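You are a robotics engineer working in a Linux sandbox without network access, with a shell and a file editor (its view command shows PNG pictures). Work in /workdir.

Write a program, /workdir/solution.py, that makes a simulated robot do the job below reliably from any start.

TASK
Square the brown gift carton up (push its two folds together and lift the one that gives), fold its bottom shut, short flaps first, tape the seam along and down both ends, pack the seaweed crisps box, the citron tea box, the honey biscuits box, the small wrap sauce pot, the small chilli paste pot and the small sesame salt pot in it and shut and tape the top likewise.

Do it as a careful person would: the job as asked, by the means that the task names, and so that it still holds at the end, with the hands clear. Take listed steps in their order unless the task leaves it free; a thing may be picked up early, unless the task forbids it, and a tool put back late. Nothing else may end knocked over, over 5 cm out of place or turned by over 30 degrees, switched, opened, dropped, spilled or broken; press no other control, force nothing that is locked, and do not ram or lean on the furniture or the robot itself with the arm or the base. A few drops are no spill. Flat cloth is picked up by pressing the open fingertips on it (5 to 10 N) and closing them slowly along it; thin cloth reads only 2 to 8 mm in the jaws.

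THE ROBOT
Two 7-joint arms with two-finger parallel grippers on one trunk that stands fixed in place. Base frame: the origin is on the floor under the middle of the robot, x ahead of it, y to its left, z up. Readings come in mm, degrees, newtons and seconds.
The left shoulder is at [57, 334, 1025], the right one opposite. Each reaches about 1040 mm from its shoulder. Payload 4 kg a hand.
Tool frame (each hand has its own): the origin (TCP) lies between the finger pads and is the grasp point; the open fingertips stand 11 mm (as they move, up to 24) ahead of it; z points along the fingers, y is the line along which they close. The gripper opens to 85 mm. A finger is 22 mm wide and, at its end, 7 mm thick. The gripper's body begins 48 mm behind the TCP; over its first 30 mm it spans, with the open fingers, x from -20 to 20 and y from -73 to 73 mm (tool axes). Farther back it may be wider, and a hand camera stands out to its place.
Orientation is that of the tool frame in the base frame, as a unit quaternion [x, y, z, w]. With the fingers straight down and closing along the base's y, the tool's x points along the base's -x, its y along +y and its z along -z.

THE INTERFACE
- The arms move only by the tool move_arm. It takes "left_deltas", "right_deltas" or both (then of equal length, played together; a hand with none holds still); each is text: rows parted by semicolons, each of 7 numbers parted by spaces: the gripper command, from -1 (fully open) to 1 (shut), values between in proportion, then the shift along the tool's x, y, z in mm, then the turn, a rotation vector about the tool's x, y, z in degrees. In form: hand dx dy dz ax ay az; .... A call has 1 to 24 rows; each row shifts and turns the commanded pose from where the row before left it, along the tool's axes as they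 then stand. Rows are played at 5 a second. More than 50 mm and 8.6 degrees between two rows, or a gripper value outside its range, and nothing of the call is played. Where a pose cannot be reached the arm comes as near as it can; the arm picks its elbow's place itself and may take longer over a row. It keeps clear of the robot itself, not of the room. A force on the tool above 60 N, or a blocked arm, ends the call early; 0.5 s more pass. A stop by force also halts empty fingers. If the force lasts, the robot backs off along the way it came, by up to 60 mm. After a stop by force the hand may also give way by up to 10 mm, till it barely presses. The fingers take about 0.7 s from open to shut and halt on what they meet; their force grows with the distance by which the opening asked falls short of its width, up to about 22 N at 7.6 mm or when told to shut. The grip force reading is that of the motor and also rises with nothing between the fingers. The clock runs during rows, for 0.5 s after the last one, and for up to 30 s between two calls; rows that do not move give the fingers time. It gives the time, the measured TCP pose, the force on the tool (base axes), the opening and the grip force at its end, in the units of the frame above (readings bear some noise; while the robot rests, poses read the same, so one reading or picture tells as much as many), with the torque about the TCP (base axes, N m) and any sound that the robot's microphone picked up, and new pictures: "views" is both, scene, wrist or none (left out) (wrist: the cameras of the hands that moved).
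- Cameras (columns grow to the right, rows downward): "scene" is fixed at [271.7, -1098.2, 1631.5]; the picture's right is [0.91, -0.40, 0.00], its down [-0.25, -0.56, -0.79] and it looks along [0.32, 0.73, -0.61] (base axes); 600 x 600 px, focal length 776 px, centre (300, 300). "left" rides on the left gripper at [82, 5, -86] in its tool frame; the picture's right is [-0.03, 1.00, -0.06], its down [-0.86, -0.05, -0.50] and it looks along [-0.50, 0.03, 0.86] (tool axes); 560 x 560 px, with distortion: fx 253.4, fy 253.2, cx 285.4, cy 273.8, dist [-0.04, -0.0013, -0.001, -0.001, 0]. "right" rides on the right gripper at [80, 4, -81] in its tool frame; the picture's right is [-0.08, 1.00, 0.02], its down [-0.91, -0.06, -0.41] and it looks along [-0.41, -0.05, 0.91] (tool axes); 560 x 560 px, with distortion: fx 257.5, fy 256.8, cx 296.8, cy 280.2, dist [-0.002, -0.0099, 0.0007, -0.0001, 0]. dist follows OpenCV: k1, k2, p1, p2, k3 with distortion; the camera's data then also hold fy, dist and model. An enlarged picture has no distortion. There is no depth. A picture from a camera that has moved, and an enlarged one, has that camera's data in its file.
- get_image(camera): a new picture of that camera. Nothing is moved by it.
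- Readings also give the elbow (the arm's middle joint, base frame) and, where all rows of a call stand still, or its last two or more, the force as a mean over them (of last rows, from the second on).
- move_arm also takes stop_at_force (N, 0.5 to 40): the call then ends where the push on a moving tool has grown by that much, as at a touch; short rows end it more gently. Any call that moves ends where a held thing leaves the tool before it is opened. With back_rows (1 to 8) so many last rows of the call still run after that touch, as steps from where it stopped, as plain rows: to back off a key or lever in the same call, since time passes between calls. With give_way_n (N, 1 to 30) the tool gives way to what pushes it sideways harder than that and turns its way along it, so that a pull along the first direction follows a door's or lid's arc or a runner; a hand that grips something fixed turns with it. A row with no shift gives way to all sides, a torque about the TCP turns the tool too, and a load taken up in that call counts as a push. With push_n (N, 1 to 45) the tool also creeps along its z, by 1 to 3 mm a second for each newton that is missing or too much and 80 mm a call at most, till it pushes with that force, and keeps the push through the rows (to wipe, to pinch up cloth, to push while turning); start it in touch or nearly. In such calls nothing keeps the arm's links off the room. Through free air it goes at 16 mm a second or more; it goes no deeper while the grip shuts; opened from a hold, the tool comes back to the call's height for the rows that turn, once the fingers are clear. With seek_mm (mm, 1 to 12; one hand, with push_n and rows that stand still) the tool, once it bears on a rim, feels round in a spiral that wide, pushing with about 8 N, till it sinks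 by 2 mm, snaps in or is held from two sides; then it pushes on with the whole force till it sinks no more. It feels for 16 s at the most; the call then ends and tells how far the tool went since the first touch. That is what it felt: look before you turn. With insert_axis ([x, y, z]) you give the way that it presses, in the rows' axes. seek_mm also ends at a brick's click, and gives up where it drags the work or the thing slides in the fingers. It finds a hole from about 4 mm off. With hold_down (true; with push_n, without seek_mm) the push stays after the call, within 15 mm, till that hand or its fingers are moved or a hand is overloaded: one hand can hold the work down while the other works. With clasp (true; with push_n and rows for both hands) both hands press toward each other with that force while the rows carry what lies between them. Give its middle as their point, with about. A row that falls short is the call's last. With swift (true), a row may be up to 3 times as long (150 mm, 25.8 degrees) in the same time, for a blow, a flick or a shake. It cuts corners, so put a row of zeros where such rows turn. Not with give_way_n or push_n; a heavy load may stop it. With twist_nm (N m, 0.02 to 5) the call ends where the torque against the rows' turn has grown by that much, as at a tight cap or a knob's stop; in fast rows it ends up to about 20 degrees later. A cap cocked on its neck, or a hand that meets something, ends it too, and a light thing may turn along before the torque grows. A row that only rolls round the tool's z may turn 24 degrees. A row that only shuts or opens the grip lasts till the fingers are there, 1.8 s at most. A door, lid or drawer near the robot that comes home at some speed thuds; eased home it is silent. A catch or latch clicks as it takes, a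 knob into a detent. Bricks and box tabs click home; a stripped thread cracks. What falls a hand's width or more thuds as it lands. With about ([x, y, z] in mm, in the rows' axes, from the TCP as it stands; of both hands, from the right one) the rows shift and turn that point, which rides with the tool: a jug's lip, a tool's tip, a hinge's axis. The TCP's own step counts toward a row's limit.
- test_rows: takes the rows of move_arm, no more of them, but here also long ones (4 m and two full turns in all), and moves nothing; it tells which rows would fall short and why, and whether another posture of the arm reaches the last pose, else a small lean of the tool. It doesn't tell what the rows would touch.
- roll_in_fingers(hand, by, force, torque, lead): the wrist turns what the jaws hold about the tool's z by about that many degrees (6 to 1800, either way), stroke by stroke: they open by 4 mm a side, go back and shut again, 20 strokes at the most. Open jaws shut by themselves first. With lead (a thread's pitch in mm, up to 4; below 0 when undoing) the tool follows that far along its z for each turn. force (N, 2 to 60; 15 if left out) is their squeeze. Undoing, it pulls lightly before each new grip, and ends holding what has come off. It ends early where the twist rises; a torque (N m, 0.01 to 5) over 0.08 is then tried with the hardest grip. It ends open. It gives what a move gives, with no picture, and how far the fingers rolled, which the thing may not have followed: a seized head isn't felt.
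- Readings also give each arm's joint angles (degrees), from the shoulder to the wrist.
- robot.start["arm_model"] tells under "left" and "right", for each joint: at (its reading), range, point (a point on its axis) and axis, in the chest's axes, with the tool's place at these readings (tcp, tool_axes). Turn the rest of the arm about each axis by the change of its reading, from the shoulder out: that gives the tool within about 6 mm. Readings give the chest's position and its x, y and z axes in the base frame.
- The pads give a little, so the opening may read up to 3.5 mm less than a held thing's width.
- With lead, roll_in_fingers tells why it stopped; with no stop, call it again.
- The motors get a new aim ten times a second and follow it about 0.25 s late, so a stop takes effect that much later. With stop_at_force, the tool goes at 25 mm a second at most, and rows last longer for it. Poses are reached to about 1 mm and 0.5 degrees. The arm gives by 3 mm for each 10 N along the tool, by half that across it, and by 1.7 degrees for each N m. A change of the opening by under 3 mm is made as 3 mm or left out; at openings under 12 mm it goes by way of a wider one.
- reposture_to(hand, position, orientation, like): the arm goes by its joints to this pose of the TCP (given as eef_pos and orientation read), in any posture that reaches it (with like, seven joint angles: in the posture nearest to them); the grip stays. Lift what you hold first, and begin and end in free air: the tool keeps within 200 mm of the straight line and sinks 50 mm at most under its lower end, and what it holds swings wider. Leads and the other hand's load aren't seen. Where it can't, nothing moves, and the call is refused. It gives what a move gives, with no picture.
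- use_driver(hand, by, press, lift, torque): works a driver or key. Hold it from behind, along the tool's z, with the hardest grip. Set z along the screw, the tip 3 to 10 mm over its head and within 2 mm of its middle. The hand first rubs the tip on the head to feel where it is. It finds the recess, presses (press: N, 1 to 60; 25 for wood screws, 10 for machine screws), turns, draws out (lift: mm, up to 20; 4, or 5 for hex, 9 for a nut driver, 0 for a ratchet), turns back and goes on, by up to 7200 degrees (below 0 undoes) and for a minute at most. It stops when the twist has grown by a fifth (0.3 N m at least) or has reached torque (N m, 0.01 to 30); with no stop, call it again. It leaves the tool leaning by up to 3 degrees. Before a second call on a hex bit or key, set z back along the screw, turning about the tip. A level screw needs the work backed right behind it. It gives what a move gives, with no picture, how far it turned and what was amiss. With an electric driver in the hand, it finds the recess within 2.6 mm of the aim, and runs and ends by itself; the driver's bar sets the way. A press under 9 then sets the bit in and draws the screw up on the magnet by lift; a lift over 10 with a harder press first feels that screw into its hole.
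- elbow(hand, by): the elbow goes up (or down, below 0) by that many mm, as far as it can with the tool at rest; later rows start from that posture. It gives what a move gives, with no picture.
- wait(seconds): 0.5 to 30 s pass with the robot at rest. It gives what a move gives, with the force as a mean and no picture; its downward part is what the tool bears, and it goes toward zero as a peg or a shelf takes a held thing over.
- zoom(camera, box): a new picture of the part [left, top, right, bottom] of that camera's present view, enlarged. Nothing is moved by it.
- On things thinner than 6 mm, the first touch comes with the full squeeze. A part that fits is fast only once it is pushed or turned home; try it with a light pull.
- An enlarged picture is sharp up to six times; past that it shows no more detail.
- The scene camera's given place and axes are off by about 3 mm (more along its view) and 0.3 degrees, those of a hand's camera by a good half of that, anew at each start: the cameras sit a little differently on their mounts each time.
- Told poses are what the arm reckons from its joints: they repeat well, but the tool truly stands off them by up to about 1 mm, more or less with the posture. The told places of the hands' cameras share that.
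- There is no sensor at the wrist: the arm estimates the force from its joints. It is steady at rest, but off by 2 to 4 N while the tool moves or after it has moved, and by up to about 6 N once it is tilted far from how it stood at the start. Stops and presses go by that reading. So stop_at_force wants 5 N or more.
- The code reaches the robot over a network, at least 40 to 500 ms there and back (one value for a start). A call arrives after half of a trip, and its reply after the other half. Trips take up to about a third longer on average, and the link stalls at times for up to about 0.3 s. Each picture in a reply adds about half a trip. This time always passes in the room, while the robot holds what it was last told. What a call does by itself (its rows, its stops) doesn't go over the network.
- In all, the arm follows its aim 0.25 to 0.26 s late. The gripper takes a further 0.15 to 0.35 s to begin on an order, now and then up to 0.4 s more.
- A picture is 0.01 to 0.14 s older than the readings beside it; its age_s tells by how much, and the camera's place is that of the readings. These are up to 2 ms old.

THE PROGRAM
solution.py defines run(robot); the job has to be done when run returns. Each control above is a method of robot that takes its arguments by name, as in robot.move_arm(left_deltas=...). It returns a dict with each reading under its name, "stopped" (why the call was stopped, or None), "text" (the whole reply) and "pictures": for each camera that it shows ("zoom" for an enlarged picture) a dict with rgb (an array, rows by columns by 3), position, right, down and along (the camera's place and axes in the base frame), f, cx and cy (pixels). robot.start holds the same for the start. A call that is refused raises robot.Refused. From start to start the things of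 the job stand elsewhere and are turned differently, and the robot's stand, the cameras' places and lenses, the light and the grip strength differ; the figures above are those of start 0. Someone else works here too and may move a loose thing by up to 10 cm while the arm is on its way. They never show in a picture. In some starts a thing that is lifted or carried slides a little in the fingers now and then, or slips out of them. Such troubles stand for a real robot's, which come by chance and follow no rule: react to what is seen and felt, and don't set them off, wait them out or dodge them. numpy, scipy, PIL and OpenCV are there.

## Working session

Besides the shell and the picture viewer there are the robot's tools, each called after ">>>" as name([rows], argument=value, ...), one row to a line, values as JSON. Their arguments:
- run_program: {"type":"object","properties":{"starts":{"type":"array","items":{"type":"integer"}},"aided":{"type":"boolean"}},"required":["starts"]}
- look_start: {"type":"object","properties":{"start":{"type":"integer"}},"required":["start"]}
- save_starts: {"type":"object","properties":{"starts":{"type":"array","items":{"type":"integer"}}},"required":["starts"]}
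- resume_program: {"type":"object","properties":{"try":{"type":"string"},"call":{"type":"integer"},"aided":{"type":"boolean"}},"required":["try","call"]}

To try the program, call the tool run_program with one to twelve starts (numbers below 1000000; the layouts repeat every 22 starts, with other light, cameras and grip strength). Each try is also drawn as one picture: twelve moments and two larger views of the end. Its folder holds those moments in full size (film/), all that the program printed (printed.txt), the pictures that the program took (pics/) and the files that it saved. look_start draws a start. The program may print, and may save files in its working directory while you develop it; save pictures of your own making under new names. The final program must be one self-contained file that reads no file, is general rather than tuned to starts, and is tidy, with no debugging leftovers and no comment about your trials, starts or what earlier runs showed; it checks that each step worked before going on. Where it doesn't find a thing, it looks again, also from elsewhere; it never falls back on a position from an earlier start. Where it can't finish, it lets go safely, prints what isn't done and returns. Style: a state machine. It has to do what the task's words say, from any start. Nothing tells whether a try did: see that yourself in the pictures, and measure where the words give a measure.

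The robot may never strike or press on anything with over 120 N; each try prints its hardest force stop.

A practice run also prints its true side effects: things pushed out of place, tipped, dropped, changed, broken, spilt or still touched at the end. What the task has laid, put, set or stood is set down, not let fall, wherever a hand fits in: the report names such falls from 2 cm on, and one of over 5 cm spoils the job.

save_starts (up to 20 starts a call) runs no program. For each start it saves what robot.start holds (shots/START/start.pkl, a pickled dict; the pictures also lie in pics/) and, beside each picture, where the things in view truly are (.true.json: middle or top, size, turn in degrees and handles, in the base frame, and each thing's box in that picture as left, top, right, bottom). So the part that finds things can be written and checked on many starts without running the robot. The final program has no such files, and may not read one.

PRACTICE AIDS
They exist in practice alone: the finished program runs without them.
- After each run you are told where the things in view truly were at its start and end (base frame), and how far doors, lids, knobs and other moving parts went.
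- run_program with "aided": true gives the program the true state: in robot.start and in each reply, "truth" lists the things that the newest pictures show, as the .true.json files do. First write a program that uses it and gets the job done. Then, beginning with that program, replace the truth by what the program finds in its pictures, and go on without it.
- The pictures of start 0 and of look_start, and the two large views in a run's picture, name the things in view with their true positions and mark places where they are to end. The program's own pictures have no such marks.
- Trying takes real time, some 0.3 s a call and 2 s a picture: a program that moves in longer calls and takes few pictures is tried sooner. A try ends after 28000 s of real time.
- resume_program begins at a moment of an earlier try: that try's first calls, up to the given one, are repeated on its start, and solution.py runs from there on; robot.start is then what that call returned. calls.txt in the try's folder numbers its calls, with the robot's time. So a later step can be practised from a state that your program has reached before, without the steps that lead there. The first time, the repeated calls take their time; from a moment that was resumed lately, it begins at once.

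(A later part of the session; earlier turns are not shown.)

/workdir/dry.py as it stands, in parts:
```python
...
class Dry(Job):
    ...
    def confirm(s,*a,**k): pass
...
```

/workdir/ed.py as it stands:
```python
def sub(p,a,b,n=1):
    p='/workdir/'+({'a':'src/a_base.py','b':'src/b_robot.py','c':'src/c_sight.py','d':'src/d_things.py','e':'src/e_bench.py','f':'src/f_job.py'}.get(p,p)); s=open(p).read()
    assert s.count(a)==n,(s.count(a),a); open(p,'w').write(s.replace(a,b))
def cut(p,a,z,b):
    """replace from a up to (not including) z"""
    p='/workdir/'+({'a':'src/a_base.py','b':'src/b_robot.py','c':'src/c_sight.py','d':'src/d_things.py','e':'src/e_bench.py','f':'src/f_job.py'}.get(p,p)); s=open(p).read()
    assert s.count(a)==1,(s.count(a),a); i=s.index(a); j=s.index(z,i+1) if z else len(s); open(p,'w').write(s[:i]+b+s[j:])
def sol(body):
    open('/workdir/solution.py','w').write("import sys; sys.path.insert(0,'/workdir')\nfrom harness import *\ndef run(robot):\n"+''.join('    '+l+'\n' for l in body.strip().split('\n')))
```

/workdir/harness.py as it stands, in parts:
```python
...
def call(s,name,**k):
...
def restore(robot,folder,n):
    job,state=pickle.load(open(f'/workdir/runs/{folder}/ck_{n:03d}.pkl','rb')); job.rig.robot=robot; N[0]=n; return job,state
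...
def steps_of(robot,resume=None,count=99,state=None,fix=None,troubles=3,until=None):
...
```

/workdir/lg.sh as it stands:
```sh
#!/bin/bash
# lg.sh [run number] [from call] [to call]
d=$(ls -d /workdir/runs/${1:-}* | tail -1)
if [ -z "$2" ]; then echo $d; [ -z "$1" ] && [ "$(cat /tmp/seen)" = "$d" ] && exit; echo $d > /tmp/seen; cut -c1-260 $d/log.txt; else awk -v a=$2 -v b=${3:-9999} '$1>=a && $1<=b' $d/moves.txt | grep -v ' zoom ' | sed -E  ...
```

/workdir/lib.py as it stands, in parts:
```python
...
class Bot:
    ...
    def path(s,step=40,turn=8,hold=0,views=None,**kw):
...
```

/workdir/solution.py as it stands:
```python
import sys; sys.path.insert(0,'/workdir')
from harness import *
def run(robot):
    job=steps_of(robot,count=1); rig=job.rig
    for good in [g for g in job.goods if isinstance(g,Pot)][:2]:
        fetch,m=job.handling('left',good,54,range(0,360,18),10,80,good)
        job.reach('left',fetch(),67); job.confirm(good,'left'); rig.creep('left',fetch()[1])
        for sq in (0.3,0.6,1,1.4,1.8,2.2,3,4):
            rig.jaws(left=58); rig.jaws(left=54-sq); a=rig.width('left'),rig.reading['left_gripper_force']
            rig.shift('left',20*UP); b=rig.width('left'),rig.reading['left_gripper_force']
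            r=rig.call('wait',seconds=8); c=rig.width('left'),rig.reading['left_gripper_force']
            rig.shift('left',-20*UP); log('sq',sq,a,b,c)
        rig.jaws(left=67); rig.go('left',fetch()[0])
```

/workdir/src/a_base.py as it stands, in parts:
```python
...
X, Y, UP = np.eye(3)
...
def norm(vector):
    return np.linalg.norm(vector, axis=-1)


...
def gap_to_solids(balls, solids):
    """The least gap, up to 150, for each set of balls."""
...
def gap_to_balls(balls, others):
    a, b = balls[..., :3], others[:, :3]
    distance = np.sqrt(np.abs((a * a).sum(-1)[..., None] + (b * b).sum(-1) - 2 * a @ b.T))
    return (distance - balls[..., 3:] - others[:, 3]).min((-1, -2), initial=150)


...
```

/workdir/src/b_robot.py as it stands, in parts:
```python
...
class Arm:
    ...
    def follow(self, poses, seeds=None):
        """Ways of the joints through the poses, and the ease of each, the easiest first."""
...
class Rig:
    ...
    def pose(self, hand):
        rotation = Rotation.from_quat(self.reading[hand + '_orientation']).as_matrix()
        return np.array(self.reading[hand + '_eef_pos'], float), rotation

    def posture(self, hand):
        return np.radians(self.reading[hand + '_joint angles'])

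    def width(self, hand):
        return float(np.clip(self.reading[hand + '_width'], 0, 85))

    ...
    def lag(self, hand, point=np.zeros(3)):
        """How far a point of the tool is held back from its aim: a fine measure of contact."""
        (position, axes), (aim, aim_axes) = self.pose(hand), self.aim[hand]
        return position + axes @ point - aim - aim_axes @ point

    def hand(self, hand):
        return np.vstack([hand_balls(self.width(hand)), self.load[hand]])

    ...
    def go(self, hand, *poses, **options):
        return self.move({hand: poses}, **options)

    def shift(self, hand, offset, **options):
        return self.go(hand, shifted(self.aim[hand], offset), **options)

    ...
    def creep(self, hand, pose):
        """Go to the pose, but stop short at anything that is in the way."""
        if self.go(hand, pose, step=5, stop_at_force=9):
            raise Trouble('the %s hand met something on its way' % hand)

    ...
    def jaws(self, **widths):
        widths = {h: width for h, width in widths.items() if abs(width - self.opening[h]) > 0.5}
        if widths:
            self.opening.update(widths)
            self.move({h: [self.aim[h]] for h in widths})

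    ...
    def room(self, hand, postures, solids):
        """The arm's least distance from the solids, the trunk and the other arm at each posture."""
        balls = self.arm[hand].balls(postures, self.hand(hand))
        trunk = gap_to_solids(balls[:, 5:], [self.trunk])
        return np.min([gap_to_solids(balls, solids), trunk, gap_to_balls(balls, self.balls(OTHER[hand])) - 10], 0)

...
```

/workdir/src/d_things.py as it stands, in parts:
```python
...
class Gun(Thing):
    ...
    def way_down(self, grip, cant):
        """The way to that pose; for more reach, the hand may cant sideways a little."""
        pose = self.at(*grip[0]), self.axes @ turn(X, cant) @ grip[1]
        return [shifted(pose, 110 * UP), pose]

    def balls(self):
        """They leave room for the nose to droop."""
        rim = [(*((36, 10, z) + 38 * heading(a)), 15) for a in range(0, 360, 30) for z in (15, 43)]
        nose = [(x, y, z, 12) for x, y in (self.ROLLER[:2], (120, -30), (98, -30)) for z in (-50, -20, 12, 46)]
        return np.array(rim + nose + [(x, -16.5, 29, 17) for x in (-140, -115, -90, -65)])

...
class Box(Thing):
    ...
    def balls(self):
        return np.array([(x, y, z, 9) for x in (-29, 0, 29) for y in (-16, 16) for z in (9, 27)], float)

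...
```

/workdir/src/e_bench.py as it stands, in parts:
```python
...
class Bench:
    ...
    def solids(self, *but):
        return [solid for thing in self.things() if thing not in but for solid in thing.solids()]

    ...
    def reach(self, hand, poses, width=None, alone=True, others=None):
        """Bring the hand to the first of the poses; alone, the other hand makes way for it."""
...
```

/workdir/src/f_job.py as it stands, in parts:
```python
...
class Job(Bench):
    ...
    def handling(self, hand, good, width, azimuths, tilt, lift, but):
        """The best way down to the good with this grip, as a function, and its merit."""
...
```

>>> run_program(starts=[35], aided=true)

```text
start 35: the program ran to its end; ended at 272 s after 103 calls; force stops 0; side effects: none; picture: runs/050_start35/film.png
truly, at the start (base frame, mm): brown gift carton middle [646.0, -16.0, 739.0], turned -79.0 degrees; seaweed crisps box middle [583.0, 181.0, 759.0], turned 112.0 degrees; brown gift carton inside top [607.0, -24.0, 820.0], turned -79.0 degrees; citron tea box middle [748.0, 171.0, 759.0], turned -89.0 degrees; honey biscuits box middle [648.0, 179.0, 759.0], turned 108.0 degrees; small wrap sauce pot middle [592.0, 265.0, 759.0], turned 16.0 degrees; small chilli paste pot middle [762.0, 264.0, 759.0], turned 179.0 degrees; small sesame salt pot middle [686.0, 263.0, 759.0], turned -40.0 degrees; goods tray middle [671.0, 217.0, 743.0], turned 84.0 degrees; brown gift carton left bottom flap middle [560.0, -7.0, 745.0], turned to 0.0 degrees (shut 90.0, open 0.0); brown gift carton front bottom flap middle [561.0, -33.0, 739.0], turned to 0.0 degrees (shut 90.0, open 0.0); brown gift carton back bottom flap middle [592.0, -189.0, 748.0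], turned to 0.0 degrees (shut 90.0, open 0.0); brown gift carton right bottom flap middle [600.0, -213.0, 741.0], turned to -0.0 degrees (shut 90.0, open 0.0); brown gift carton left wall middle [641.0, 9.0, 745.0], turned to 2.0 degrees (shut 90.0, open 0.0); brown gift carton back wall middle [676.0, -173.0, 748.0], turned to 178.0 degrees (shut 90.0, open 0.0); brown gift carton right wall middle [681.0, -198.0, 741.0], turned to 2.0 degrees (shut 90.0, open 0.0)
truly, at the end (base frame, mm): brown gift carton middle [646.0, -16.0, 739.0], turned -79.0 degrees; seaweed crisps box middle [583.0, 181.0, 759.0], turned 112.0 degrees; brown gift carton inside top [607.0, -24.0, 820.0], turned -79.0 degrees; citron tea box middle [748.0, 171.0, 759.0], turned -89.0 degrees; honey biscuits box middle [648.0, 179.0, 759.0], turned 108.0 degrees; small wrap sauce pot middle [595.0, 265.0, 759.0], turned 19.0 degrees; small chilli paste pot middle [762.0, 264.0, 759.0], turned 179.0 degrees; small sesame salt pot middle [688.0, 262.0, 759.0], turned -46.0 degrees; goods tray middle [671.0, 217.0, 743.0], turned 84.0 degrees; brown gift carton left wall middle [641.0, 9.0, 745.0], turned to 2.0 degrees (shut 90.0, open 0.0); brown gift carton left top flap middle [722.0, 25.0, 745.0], turned to 0.0 degrees (shut 90.0, open 0.0); brown gift carton left bottom flap middle [560.0, -7.0, 745.0], turned to 0.0 degrees (shut 90.0, open 0.0); brown gift carton back bottom flap middle [592.0, -189.0, 748.0], turned to 0.0 degrees (shut 90.0, open 0.0); brown gift carton right bottom flap middle [600.0, -213.0, 741.0], turned to -0.0 degrees (shut 90.0, open 0.0); brown gift carton front top flap middle [730.0, 1.0, 739.0], turned to 0.0 degrees (shut 90.0, open 0.0); brown gift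 carton front bottom flap middle [561.0, -33.0, 739.0], turned to 0.0 degrees (shut 90.0, open 0.0)
truly, parts that move: brown gift carton left bottom flap turns from 90 (shut) to 0 (open) degrees: 0 at the start, 0 to 0 on the way, 0 at the end; brown gift carton front bottom flap turns from 90 (shut) to 0 (open) degrees: 0 at the start, 0 to 0 on the way, 0 at the end; brown gift carton back bottom flap turns from 90 (shut) to 0 (open) degrees: 0 at the start, 0 to 0 on the way, 0 at the end; brown gift carton right bottom flap turns from 90 (shut) to 0 (open) degrees: -0 at the start, -0 to -0 on the way, -0 at the end; brown gift carton left wall turns from 90 (shut) to 0 (open) degrees: 2 at the start, 2 to 2 on the way, 2 at the end; brown gift carton back wall turns from 90 (shut) to 0 (open) degrees: 178 at the start, 178 to 178 on the way, 178 at the end; brown gift carton right wall turns from 90 (shut) to 0 (open) degrees: 2 at the start, 2 to 2 on the way, 2 at the end; brown gift carton left top flap turns from 90 (shut) to 0 (open) degrees: 0 at the start, 0 to 0 on the way, 0 at the end
```

```bash
cd /workdir && ./lg.sh
```

```text
/workdir/runs/050_start35
0 SURVEY t=0 real=0
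  survey ble 0.58 ard 0.49 ray 0.50 gun 0.46 ton 0.44 pot 0.72 pot 0.67 pot 0.51 err [2.5 4.2 -1.3] 31 box 0.67 box 0.66 box 0.65
11 MAKE_ROOM t=29 real=30
   14 confirm pot [687.7 262.6 739.7] 34.2 s=0.71 err [1.7 -0.4 -1.3] 74
sq 0.3 (54.2, 0.0) (54.2, 0.1) (54.2, 0.0)
sq 0.6 (53.2, 0.1) (53.2, 0.1) (53.2, 0.7)
sq 1 (53.2, 0.0) (53.2, 0.1) (53.2, 0.1)
sq 1.4 (52.8, 1.5) (52.8, 1.8) (52.8, 1.4)
sq 1.8 (52.8, 0.1) (52.8, 0.4) (52.8, 0.2)
sq 2.2 (52.8, 3.1) (52.8, 2.8) (52.8, 2.8)
sq 3 (52.8, 20.1) (52.8, 20.7) (52.8, 20.3)
sq 4 (52.8, 16.5) (52.8, 16.1) (52.8, 16.7)
   59 confirm pot [592.5 264.2 739.7] 8.4 s=0.67 err [0.5 -0.8 -1.3] -8
sq 0.3 (53.9, 0.3) (53.9, 0.0) (53.9, 0.0)
sq 0.6 (53.9, 0.0) (53.9, 0.0) (53.9, 0.1)
sq 1 (53.2, 0.4) (53.2, 1.1) (53.2, 0.3)
sq 1.4 (52.8, 0.1) (53.2, 0.4) (53.2, 0.1)
sq 1.8 (52.5, 1.4) (52.5, 1.7) (52.5, 1.3)
sq 2.2 (52.8, 0.8) (52.8, 1.2) (52.8, 0.8)
sq 3 (50.0, 32.6) (50.8, 2.6) (50.8, 3.1)
sq 4 (50.4, 2.7) (50.4, 2.7) (50.4, 2.5)
```

```bash
cd /workdir && grep -h 'w5[2-4]\.[0-9]/[2-4][0-9]' runs/04[29]*/moves.txt | sed -E 's/.* (w[0-9.]+\/[0-9]+).*/\1/' | sort | uniq -c | tr '\n' ' '; cat > /tmp/e.py <<'EOF'
import sys; sys.path.insert(0,'/workdir')
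from ed import *
sol('''
job=steps_of(robot,count=1); rig=job.rig
def where(good):
    r=rig.call('get_image',camera='left'); p=rig.pose('left')[0]
    t=min((t for t in r['truth'] if t['name'].endswith('pot')),key=lambda t:norm(t['centre']-p)); return t['name'][6:10],t['centre']-p,t['size']
for good in [g for g in job.goods if isinstance(g,Pot)][:3]:
    fetch,m=job.handling('left',good,54,range(0,360,18),10,80,good)
    job.reach('left',fetch(),67)
    for sq in (0.6,1.2,1.6,2,3.5):
        job.confirm(good,'left'); rig.creep('left',fetch()[1])
        rig.jaws(left=58); rig.jaws(left=54-sq); a=rig.width('left'),rig.reading['left_gripper_force']; w0=where(good)
        try:
            rig.shift('left',15*UP); w1=where(good)
            rig.shift('left',-15*UP,step=4); l0=rig.lag('left')[2]; rig.shift('left',-5*UP,step=2,rest=2); l1=rig.lag('left')[2]
            log('sq',sq,a,*w0,'up',w1[1],'lag %.1f'%(l1-l0))
        except Trouble as e: log(sq,e)
        rig.jaws(left=67); rig.go('left',fetch()[0])
''')
EOF
python3 /tmp/e.py
```

```text
     16 w53.2/24       6 w53.2/25       9 w53.2/42       5 w53.2/43       8 w53.5/42       1 w53.5/43 
```

>>> run_program(starts=[35], aided=true)

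```text
start 35: the program ran to its end; ended at 289 s after 182 calls; force stops 0; side effects: none; picture: runs/051_start35/film.png
truly, at the start (base frame, mm): brown gift carton middle [646.0, -16.0, 739.0], turned -79.0 degrees; seaweed crisps box middle [583.0, 181.0, 759.0], turned 112.0 degrees; brown gift carton inside top [607.0, -24.0, 820.0], turned -79.0 degrees; citron tea box middle [748.0, 171.0, 759.0], turned -89.0 degrees; honey biscuits box middle [648.0, 179.0, 759.0], turned 108.0 degrees; small wrap sauce pot middle [592.0, 265.0, 759.0], turned 16.0 degrees; small chilli paste pot middle [762.0, 264.0, 759.0], turned 179.0 degrees; small sesame salt pot middle [686.0, 263.0, 759.0], turned -40.0 degrees; goods tray middle [671.0, 217.0, 743.0], turned 84.0 degrees; brown gift carton left bottom flap middle [560.0, -7.0, 745.0], turned to 0.0 degrees (shut 90.0, open 0.0); brown gift carton front bottom flap middle [561.0, -33.0, 739.0], turned to 0.0 degrees (shut 90.0, open 0.0); brown gift carton back bottom flap middle [592.0, -189.0, 748.0], turned to 0.0 degrees (shut 90.0, open 0.0); brown gift carton right bottom flap middle [600.0, -213.0, 741.0], turned to -0.0 degrees (shut 90.0, open 0.0); brown gift carton left wall middle [641.0, 9.0, 745.0], turned to 2.0 degrees (shut 90.0, open 0.0); brown gift carton back wall middle [676.0, -173.0, 748.0], turned to 178.0 degrees (shut 90.0, open 0.0); brown gift carton right wall middle [681.0, -198.0, 741.0], turned to 2.0 degrees (shut 90.0, open 0.0)
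truly, at the end (base frame, mm): seaweed crisps box middle [583.0, 181.0, 759.0], turned 112.0 degrees; brown gift carton inside top [607.0, -24.0, 820.0], turned -79.0 degrees; citron tea box middle [748.0, 171.0, 759.0], turned -89.0 degrees; honey biscuits box middle [648.0, 178.0, 759.0], turned 108.0 degrees; small wrap sauce pot middle [601.0, 256.0, 759.0], turned 13.0 degrees; small chilli paste pot middle [762.0, 265.0, 759.0], turned -178.0 degrees; small sesame salt pot middle [698.0, 257.0, 759.0], turned -40.0 degrees; goods tray middle [671.0, 217.0, 743.0], turned 84.0 degrees; brown gift carton left top flap middle [722.0, 25.0, 745.0], turned to 0.0 degrees (shut 90.0, open 0.0); brown gift carton front top flap middle [730.0, 1.0, 739.0], turned to 0.0 degrees (shut 90.0, open 0.0); brown gift carton left wall middle [641.0, 9.0, 745.0], turned to 2.0 degrees (shut 90.0, open 0.0); brown gift carton back bottom flap middle [592.0, -189.0, 748.0], turned to 0.0 degrees (shut 90.0, open 0.0); brown gift carton right bottom flap middle [600.0, -213.0, 741.0], turned to -0.0 degrees (shut 90.0, open 0.0); red uniform t-shirt middle [910.0, 535.0, 777.0], its own corners (two of the hem, then the upper outer ends) [[793.0, 522.0, 743.0], [919.0, 548.0, 738.0], [827.0, 411.0, 746.0], [818.0, 589.0, 738.0]], the middle of its top edge [1028.0, 523.0, 742.0], 13% lying open; brown gift carton back wall middle [676.0, -173.0, 748.0], turned to 178.0 degrees (shut 90.0, open 0.0); brown gift carton right wall middle [681.0, -198.0, 741.0], turned to 2.0 degrees (shut 90.0, open 0.0)
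truly, parts that move: brown gift carton left bottom flap turns from 90 (shut) to 0 (open) degrees: 0 at the start, 0 to 0 on the way, 0 at the end; brown gift carton front bottom flap turns from 90 (shut) to 0 (open) degrees: 0 at the start, 0 to 0 on the way, 0 at the end; brown gift carton back bottom flap turns from 90 (shut) to 0 (open) degrees: 0 at the start, 0 to 0 on the way, 0 at the end; brown gift carton right bottom flap turns from 90 (shut) to 0 (open) degrees: -0 at the start, -0 to -0 on the way, -0 at the end; brown gift carton left wall turns from 90 (shut) to 0 (open) degrees: 2 at the start, 2 to 2 on the way, 2 at the end; brown gift carton back wall turns from 90 (shut) to 0 (open) degrees: 178 at the start, 178 to 178 on the way, 178 at the end; brown gift carton right wall turns from 90 (shut) to 0 (open) degrees: 2 at the start, 2 to 2 on the way, 2 at the end; brown gift carton left top flap turns from 90 (shut) to 0 (open) degrees: 0 at the start, 0 to 0 on the way, 0 at the end
```

```bash
cd /workdir && ./lg.sh | grep -v confirm
```

```text
/workdir/runs/051_start35
0 SURVEY t=0 real=0
  survey ble 0.57 ard 0.49 ray 0.50 gun 0.46 ton 0.44 pot 0.73 pot 0.68 pot 0.51 err [2.5 4.1 -1.3] 31 box 0.66 box 0.66 box 0.65
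11 MAKE_ROOM t=30 real=31
sq 0.6 (53.5, 0.7) sesa [0. -0.4 -10.6] [54.0, 54.0, 36.0] up [-0.1 -0.6 -10.7] lag 0.5
sq 1.2 (53.5, 0.4) sesa [-1.2 -1.1 -11.] [54.0, 54.0, 36.0] up [-0.1 -1.2 -11.5] lag 0.8
sq 1.6 (53.5, 2.9) sesa [-0.6 -1.1 -12.3] [54.0, 54.0, 36.0] up [-1. -0.9 -12.2] lag 2.4
sq 2 (53.5, 33.3) sesa [-1. -1.2 -12.7] [54.0, 54.0, 36.0] up [-1.1 -0.9 -26.8] lag 4.8
sq 3.5 (53.5, 20.6) sesa [-0.9 -1.2 -12.5] [54.0, 54.0, 36.0] up [-0.8 -1.2 -12.4] lag 5.2
sq 0.6 (53.2, 0.3) wrap [0.1 -0.1 -11.2] [54.0, 54.0, 36.0] up [0.7 -0.5 -26.2] lag 0.7
sq 1.2 (53.2, 0.1) wrap [-0.2 0.5 -11.9] [54.0, 54.0, 36.0] up [1.3 0. -26.6] lag 0.2
sq 1.6 (52.8, 1.2) wrap [1. -0.1 -12.6] [54.0, 54.0, 36.0] up [0.3 0.6 -13.3] lag 0.6
sq 2 (52.8, 0.8) wrap [-0.6 -0.4 -12.4] [54.0, 54.0, 36.0] up [-0.3 -0.1 -13.] lag 1.1
sq 3.5 (52.1, 4.5) wrap [-0.4 -0.6 -13.] [54.0, 54.0, 36.0] up [-0.1 -0.2 -13.2] lag 3.2
sq 0.6 (53.5, 0.0) chil [-0.5 -1. -11.7] [54.0, 54.0, 36.0] up [-0.8 -1. -26.4] lag 1.4
sq 1.2 (53.2, 0.8) chil [-1.2 -0.9 -12.] [54.0, 54.0, 36.0] up [-0.4 -0.9 -11.1] lag 1.1
sq 1.6 (53.2, 0.4) chil [-0.4 -0.8 -12.9] [54.0, 54.0, 36.0] up [0.3 -0.6 -12.7] lag 0.0
sq 2 (53.2, 3.7) chil [-0.9 -1.1 -13.5] [54.0, 54.0, 36.0] up [-0.4 -1.2 -13.3] lag 3.3
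sq 3.5 (53.2, 20.2) chil [-0.5 -0.7 -14.2] [54.0, 54.0, 36.0] up [-0.1 -0.9 -12.6] lag 4.9
```

```bash
cd /workdir && grep -h 'transfer' runs/04[0-29]*/moves.txt | grep -E 'w[0-9.]+/[1-4][0-9]' | sed -E 's/^([0-9]+).* (w[0-9.]+\/[0-9]+).*/\1:\2/' | tr '\n' ' '; ./lg.sh 051 45 58 | cut -c1-150
```

```text
240:w53.2/24 241:w53.2/24 256:w53.2/24 257:w53.2/24 270:w53.2/24 271:w53.2/25 285:w50.7/25 286:w50.7/24 260:w53.2/42 261:w53.2/42 293:w53.5/42 294:w53.5/42 310:w41.6/39 325:w53.2/42 326:w53.2/43 340:w41.3/41 357:w43.8/36 372:w41.6/39 45 move run:19 l p[691.8 262.2 766.6] lag[0.4 1.1 0.9] F[-0.1 1.6 -1.] w67.2/0.1 
46 move run:19 l p[691.9 262.1 850.8] lag[0.5 1. 0.1] F[-1.4 -0.2 -1.7] w67.2/0.1 
48 move run:12 l p[693. 261.2 771.3] lag[0.1 1.1 0.6] F[-1.1 0.5 -0.6] w67.2/0.1 
49 move run:13 l p[693. 261.1 771.5] lag[0.1 1. 0.8] F[-1.2 0.5 -0.6] w58.1/0.1 
50 move run:13 l p[693. 261.2 771.7] lag[0.1 1.1 1.] F[-1. 0.5 -0.4] w53.5/33.3 
51 get_ where:6 
52 move run:15 l p[693.4 260.7 783.3] lag[0.5 0.6 -2.4] F[-0.7 0.1 -0.8] w53.9/4.1 stopped in row 1 (left hand): the held thing left the tool; the com
53 move run:15 l p[693. 259.9 785.5] lag[0.1 -0.2 -0.2] F[-0.8 -0.1 -0.7] w61.9/0.7 r p[535.2 -287.5 1038.9] lag[-0.2 0.1 -0.4] F[0.4 -3. -2.] w85.0/0
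54 move run:15 l p[693.1 259.9 785.8] lag[0.2 -0.2 0.1] F[-0.7 -0.1 -0.5] w53.9/41.2 r p[535.2 -287.5 1038.9] lag[-0.2 0.1 -0.4] F[0.5 -3. -1.9] w85.0
55 get_ where:6 
56 move run:16 l p[694.8 259.5 785.7] lag[1.9 -0.6 15.] F[-7.2 1.2 21.4] w53.9/41.8 
57 move run:16 l p[695.5 259.5 785.5] lag[2.6 -0.6 19.8] F[-7.8 1.4 26.5] w53.9/42.0 
58 move run:19 l p[696.4 259.2 785.1] lag[3.5 -0.9 19.4] F[-2.6 0.7 -0.4] w67.2/0.0 
```

```bash
cd /workdir && Q=1 ./lg.sh 049_start29 186 209 | cut -c1-170; ./lg.sh 049_start32 158 170 | cut -c1-150;  ./lg.sh 049_start35 177 188 | cut -c1-150
```

```text
186 move tape:426 l p[647.7 -258.5 980.8] lag[0.4 0.2 0.2] F[1.4 0.7 1.8] w85.0/0.0 q[32 63 6 33 -53 65 -104] r p[644.6 -340. 1112.5] lag[0.5 0. 5.5] F[-0.9 0.2 4.1] w21.
187 repo tape:427 l p[601.6 408. 1101.] lag F[1.4 -0.4 1.7] w85.0/0.1 q[-46 26 -35 77 -14 66 -10] 
188 repo tape:427 l p[438.7 525. 1084.9] lag F[1.7 0.2 1.2] w85.0/0.0 q[-74 11 -50 93 2 66 26] 
189 move roll:417 r p[647.1 -267.6 1112.7] lag[1.5 -2.6 5.7] F[-0.1 -2.9 3.4] w21.9/42.0 q[-7 11 -25 116 -66 -23 65] heard: rip, rip 
190 move lead:413 r p[650.1 -101.6 1072.6] lag[1.4 -0.9 -1.6] F[0.3 0.8 -5.] w21.9/41.6 q[31 36 -25 98 -82 -76 104] heard: rip 
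191 move lead:413 r p[651.3 -38.8 970.7] lag[1.4 -1.7 -1.7] F[-0.9 -1.2 -3.5] w21.9/41.9 q[45 59 -16 86 -78 -92 119] 
192 move tape:439 l p[439.1 525. 1084.6] lag[0.4 -0.1 0.] F[0.6 1. 0.7] w29.9/0.0 q[-74 11 -50 93 2 66 26] 
193 repo tape:439 l p[788.1 -72.9 1149.3] lag F[1.8 -0.4 1.9] w29.9/0.1 q[12 54 -58 33 45 59 9] 
194 repo tape:439 l p[593.3 -281.2 1008.6] lag F[3. 1.5 1.7] w29.9/0.0 q[28 63 -66 39 52 62 6] 
195 move tape:440 l p[592. -282.2 941.7] lag[0. -0.2 0.6] F[1.6 0.3 1.2] w29.9/0.0 q[26 66 -63 48 53 53 3] 
196 move tape:441 l p[592.9 -282.1 940.4] lag[0.9 -0.1 9.7] F[0.1 3.7 9.9] w29.9/0.1 q[25 66 -63 49 53 52 2] 
197 move tape:441 l p[592.8 -282. 940.3] lag[0.8 0. 10.9] F[0.9 2.6 10.8] w29.9/0.1 q[25 66 -63 49 53 52 2] 
198 move lead:413 r p[651.1 -46.6 970.6] lag[1.4 -1.6 -1.8] F[-1.7 -0.6 -4.7] w21.9/41.4 q[44 59 -16 87 -78 -92 118] 
199 move roll:416 r p[649.4 -51.9 971.] lag[-0.1 3.9 -1.4] F[0.7 7.5 -4.7] w21.9/41.9 q[44 58 -16 89 -77 -91 116] heard: rip 
200 move roll:416 r p[650. -55.4 971.7] lag[0.6 4.7 -0.7] F[0.7 9.1 -4.8] w21.9/41.4 q[44 58 -16 90 -77 -91 115] 
201 move roll:416 r p[650. -58.3 971.2] lag[0.6 5. -1.2] F[1. 7.7 -5.] w21.9/41.5 q[43 58 -16 90 -77 -91 115] 
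202 move roll:416 r p[650.4 -61.8 971.5] lag[1.1 4.4 -0.9] F[0.9 6.4 -5.2] w21.9/41.5 q[43 57 -15 91 -76 -90 114] 
203 move roll:416 r p[650.1 -65. 971.8] lag[0.8 4.6 -0.6] F[1. 7.6 -5.3] w21.9/42.1 q[43 57 -15 92 -76 -90 114] 
204 move roll:416 r p[650.8 -68.4 972.2] lag[1.6 4.3 -0.2] F[0.9 7.3 -4.2] w21.9/42.1 q[42 57 -15 92 -76 -90 114] 
205 move roll:416 r p[650.1 -72.4 972.3] lag[1. 3.7 -0.1] F[0.7 8.3 -4.8] w21.9/41.9 q[42 56 -15 93 -76 -90 113] 
206 move recover:597 l p[592.1 -284. 1069.4] lag[2.8 3.6 -11.2] F[2.4 0.8 0.6] w29.9/0.0 q[33 61 -65 26 49 72 11] 
207 move put_down:583 r p[567.7 -31.8 1073.8] lag[0.6 1.5 -0.2] F[-0.7 -0.1 -5.1] w21.9/41.9 q[101 68 78 96 -150 -39 156] heard: snap 
208 move put_down:583 r p[567.9 -32.2 1073.4] lag[123.3 -66.1 -11.8] F[-1. 0.1 -5.] w21.9/41.2 q[101 68 78 96 -150 -39 156] 
158 repo tape:439 l p[772.9 16.8 1146.7] lag F[1.7 -2.1 0.8] w30.0/0.1 
159 repo tape:439 l p[605. -173.9 998.9] lag F[0.9 -1.7 1.6] w30.0/0.0 
160 move tape:440 l p[604.4 -173.6 932.1] lag[-0.6 0.1 -0.3] F[0.5 -2.3 1.7] w30.0/0.1 
161 move tape:441 l p[605.9 -173.5 931.] lag[0.9 0.2 9.9] F[0. -1.1 11.6] w30.0/0.1 
162 move tape:441 l p[606.1 -173.5 930.9] lag[1.1 0.2 10.9] F[-0.4 -0.8 12.4] w30.0/0.1 
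163 move lead:413 r p[626. 99.4 960.3] lag[1.7 0.7 -2.7] F[-0.3 -1.2 -5.4] w22.0/25.0 
164 move roll:416 r p[624.9 95.5 960.5] lag[0.3 4.8 -2.5] F[-0.5 4.3 -5.9] w22.0/24.7 heard: rip 
165 move roll:416 r p[624.9 93.5 961.5] lag[0.2 6.4 -1.5] F[-0.7 6.6 -4.6] w22.0/24.9 
166 move roll:416 r p[624.6 92.3 961.9] lag[-0.1 6.9 -1.1] F[0.4 8.5 -4.4] w22.0/25.2 
167 move roll:416 r p[624.5 91.5 961.4] lag[-0.2 7.2 -1.6] F[1. 10.2 -3.6] w22.0/24.7 
168 move roll:417 r p[624.3 91.5 931.3] lag[-0.4 7.2 -0.7] F[2.2 8.1 -2.2] w22.0/25.1 heard: rip, rip 
169 move lead:413 r p[625.9 102.7 928.8] lag[1.6 1. -3.2] F[-0.6 1.2 -5.1] w22.0/24.2 
170 move tape:445 l p[605. -173.3 1000.] lag[0. 0.4 0.6] F[0.8 -1.6 1.7] w30.0/0.1 
177 move tape:439 l p[437.8 524.9 1084.7] lag[0.1 0.1 0.] F[0.9 0.4 0.8] w30.1/0.1 
178 repo tape:439 l p[760.4 119.7 1156.1] lag F[1.3 1.2 -1.3] w30.1/0.0 
179 repo tape:439 l p[624. -54.5 1003.6] lag F[-0.5 1.3 -0.6] w30.1/0.1 
180 move tape:440 l p[623.9 -54.7 937.1] lag[0.1 0.4 -0.] F[0.8 0.5 -0.1] w30.1/0.0 
181 move tape:441 l p[625.9 -54.1 935.7] lag[2.1 1. 9.6] F[-0.6 2. 9.8] w30.1/0.6 
182 move tape:441 l p[626. -54.1 935.6] lag[2.2 1. 10.9] F[-0.2 2.8 11.3] w30.4/1.0 
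183 move lead:413 r p[604.6 216.7 964.6] lag[-0. 0. -1.2] F[2.1 -3.4 -8.] w22.0/42.5 
184 move roll:416 r p[604. 211.9 965.2] lag[-2.1 3.9 -0.6] F[1.9 2.7 -7.9] w22.0/42.9 heard: rip 
185 move roll:416 r p[603.9 210.4 965.4] lag[-2.8 6.2 -0.4] F[1.2 4.5 -7.6] w22.0/42.8 
186 move roll:416 r p[603.7 209.3 965.8] lag[-3.2 6.3 -0.] F[0.9 4.6 -7.4] w22.0/43.4 
187 move roll:417 r p[604.4 209.8 935.9] lag[-2.5 6.8 1.1] F[1.3 4.3 -5.1] w22.0/42.2 heard: rip 
188 move lead:413 r p[604.6 220. 933.1] lag[0.5 0.3 -1.7] F[2.1 -3.9 -6.9] w22.0/42.4 
```

```bash
cd /workdir && ls runs/049_start29/film; cat mont.py
```

```text
00_0s.png
01_30s.png
02_56s.png
03_81s.png
04_109s.png
05_142s.png
06_176s.png
07_221s.png
08_288s.png
09_358s.png
10_446s.png
11_550s.png
import sys
from PIL import Image
out=sys.argv[1]; cols=int(sys.argv[2]); sz=int(sys.argv[3]); fs=sys.argv[4:]
rows=(len(fs)+cols-1)//cols
ims=[Image.open(f).convert("RGB") for f in fs]; hz=int(sz*ims[0].size[1]/ims[0].size[0]); W=Image.new("RGB",(cols*sz,rows*hz))
for i,f in enumerate(fs):
    im=Image.open(f).convert('RGB'); k=sz/max(im.size)
    W.paste(im.resize((int(im.size[0]*k),int(im.size[1]*k)),Image.LANCZOS),((i%cols)*sz,(i//cols)*hz))
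W.save(out)
```

```bash
cd /workdir && cat dev.py | head -40; cat > t1.py <<'EOF'
from harness import *
job,state=restore(None,'049_start29',207); rig=job.rig
home=job.gun; poses=home.way_down(job.grip,job.cant); arm=rig.arm['right']; now=rig.posture('right')
ways,ease=arm.follow(poses); print(ease[:5], np.degrees(ways[:3,0]).round())
sol=job.solids()
for q in (now,ways[0,0]):
    b=arm.balls(q,rig.hand('right'))
    print(gap_to_solids(b,sol),gap_to_solids(b[:,5:],[rig.trunk]),gap_to_balls(b,rig.balls('left')))
print(rig.room('right',np.linspace(now,ways[0,0],20),sol).round())
print(rig.pose('left')[0])
EOF
./py t1.py
```

```text
import os
os.environ['OMP_NUM_THREADS']=os.environ['OPENBLAS_NUM_THREADS']='1'
import glob,pickle,time,sys,json
for _f in sorted(glob.glob('/workdir/src/*.py')): exec(compile(open(_f).read(),_f,'exec'))
np.set_printoptions(precision=1,suppress=True,linewidth=200)
from PIL import Image
def draw(view,things,screens=()):
    im=view.rgb*(.6+.4*view.free[...,None]); im=np.ascontiguousarray(im).astype(np.uint8)
    for t in things:
        e=t.edges(); P=t.foot+e[:,:3]@t.axes.T; P=P[view.unhidden(P,t.screens()+list(screens))]
        for x,y in np.clip(view.pixel(P),-99,999): cv2.circle(im,(int(x*8),int(y*8)),8,(0,255,255),-1,cv2.LINE_AA,3)
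    return im
def sheet(ims,cols=3,f='/workdir/v/a.png',size=None):
    if size: ims=[cv2.resize(i,(size,size),interpolation=cv2.INTER_AREA) for i in ims]
    ims=list(ims)+[ims[0]*0]*(-len(ims)%cols)
    Image.fromarray(np.vstack([np.hstack(ims[i:i+cols]) for i in range(0,len(ims),cols)])).save(f)
[23.  23.  22.9 22.9 22.9] [[-34.  68.  52.  38. -76.  85. -72.]
 [-34.  68.  51.  38. -75.  85. -72.]
 [-34.  67.  49.  38. -73.  84. -72.]]
[87.7] [71.2] [1.9]
[10.8] [150.] [150.]
[ -8.  -3.   4.  13.  20.  20.  22.  19. -22. -63. -73. -67. -45. -30. -14.   6.  30.  45.  47.  11.]
[ 592.2 -283.8 1069.2]
```

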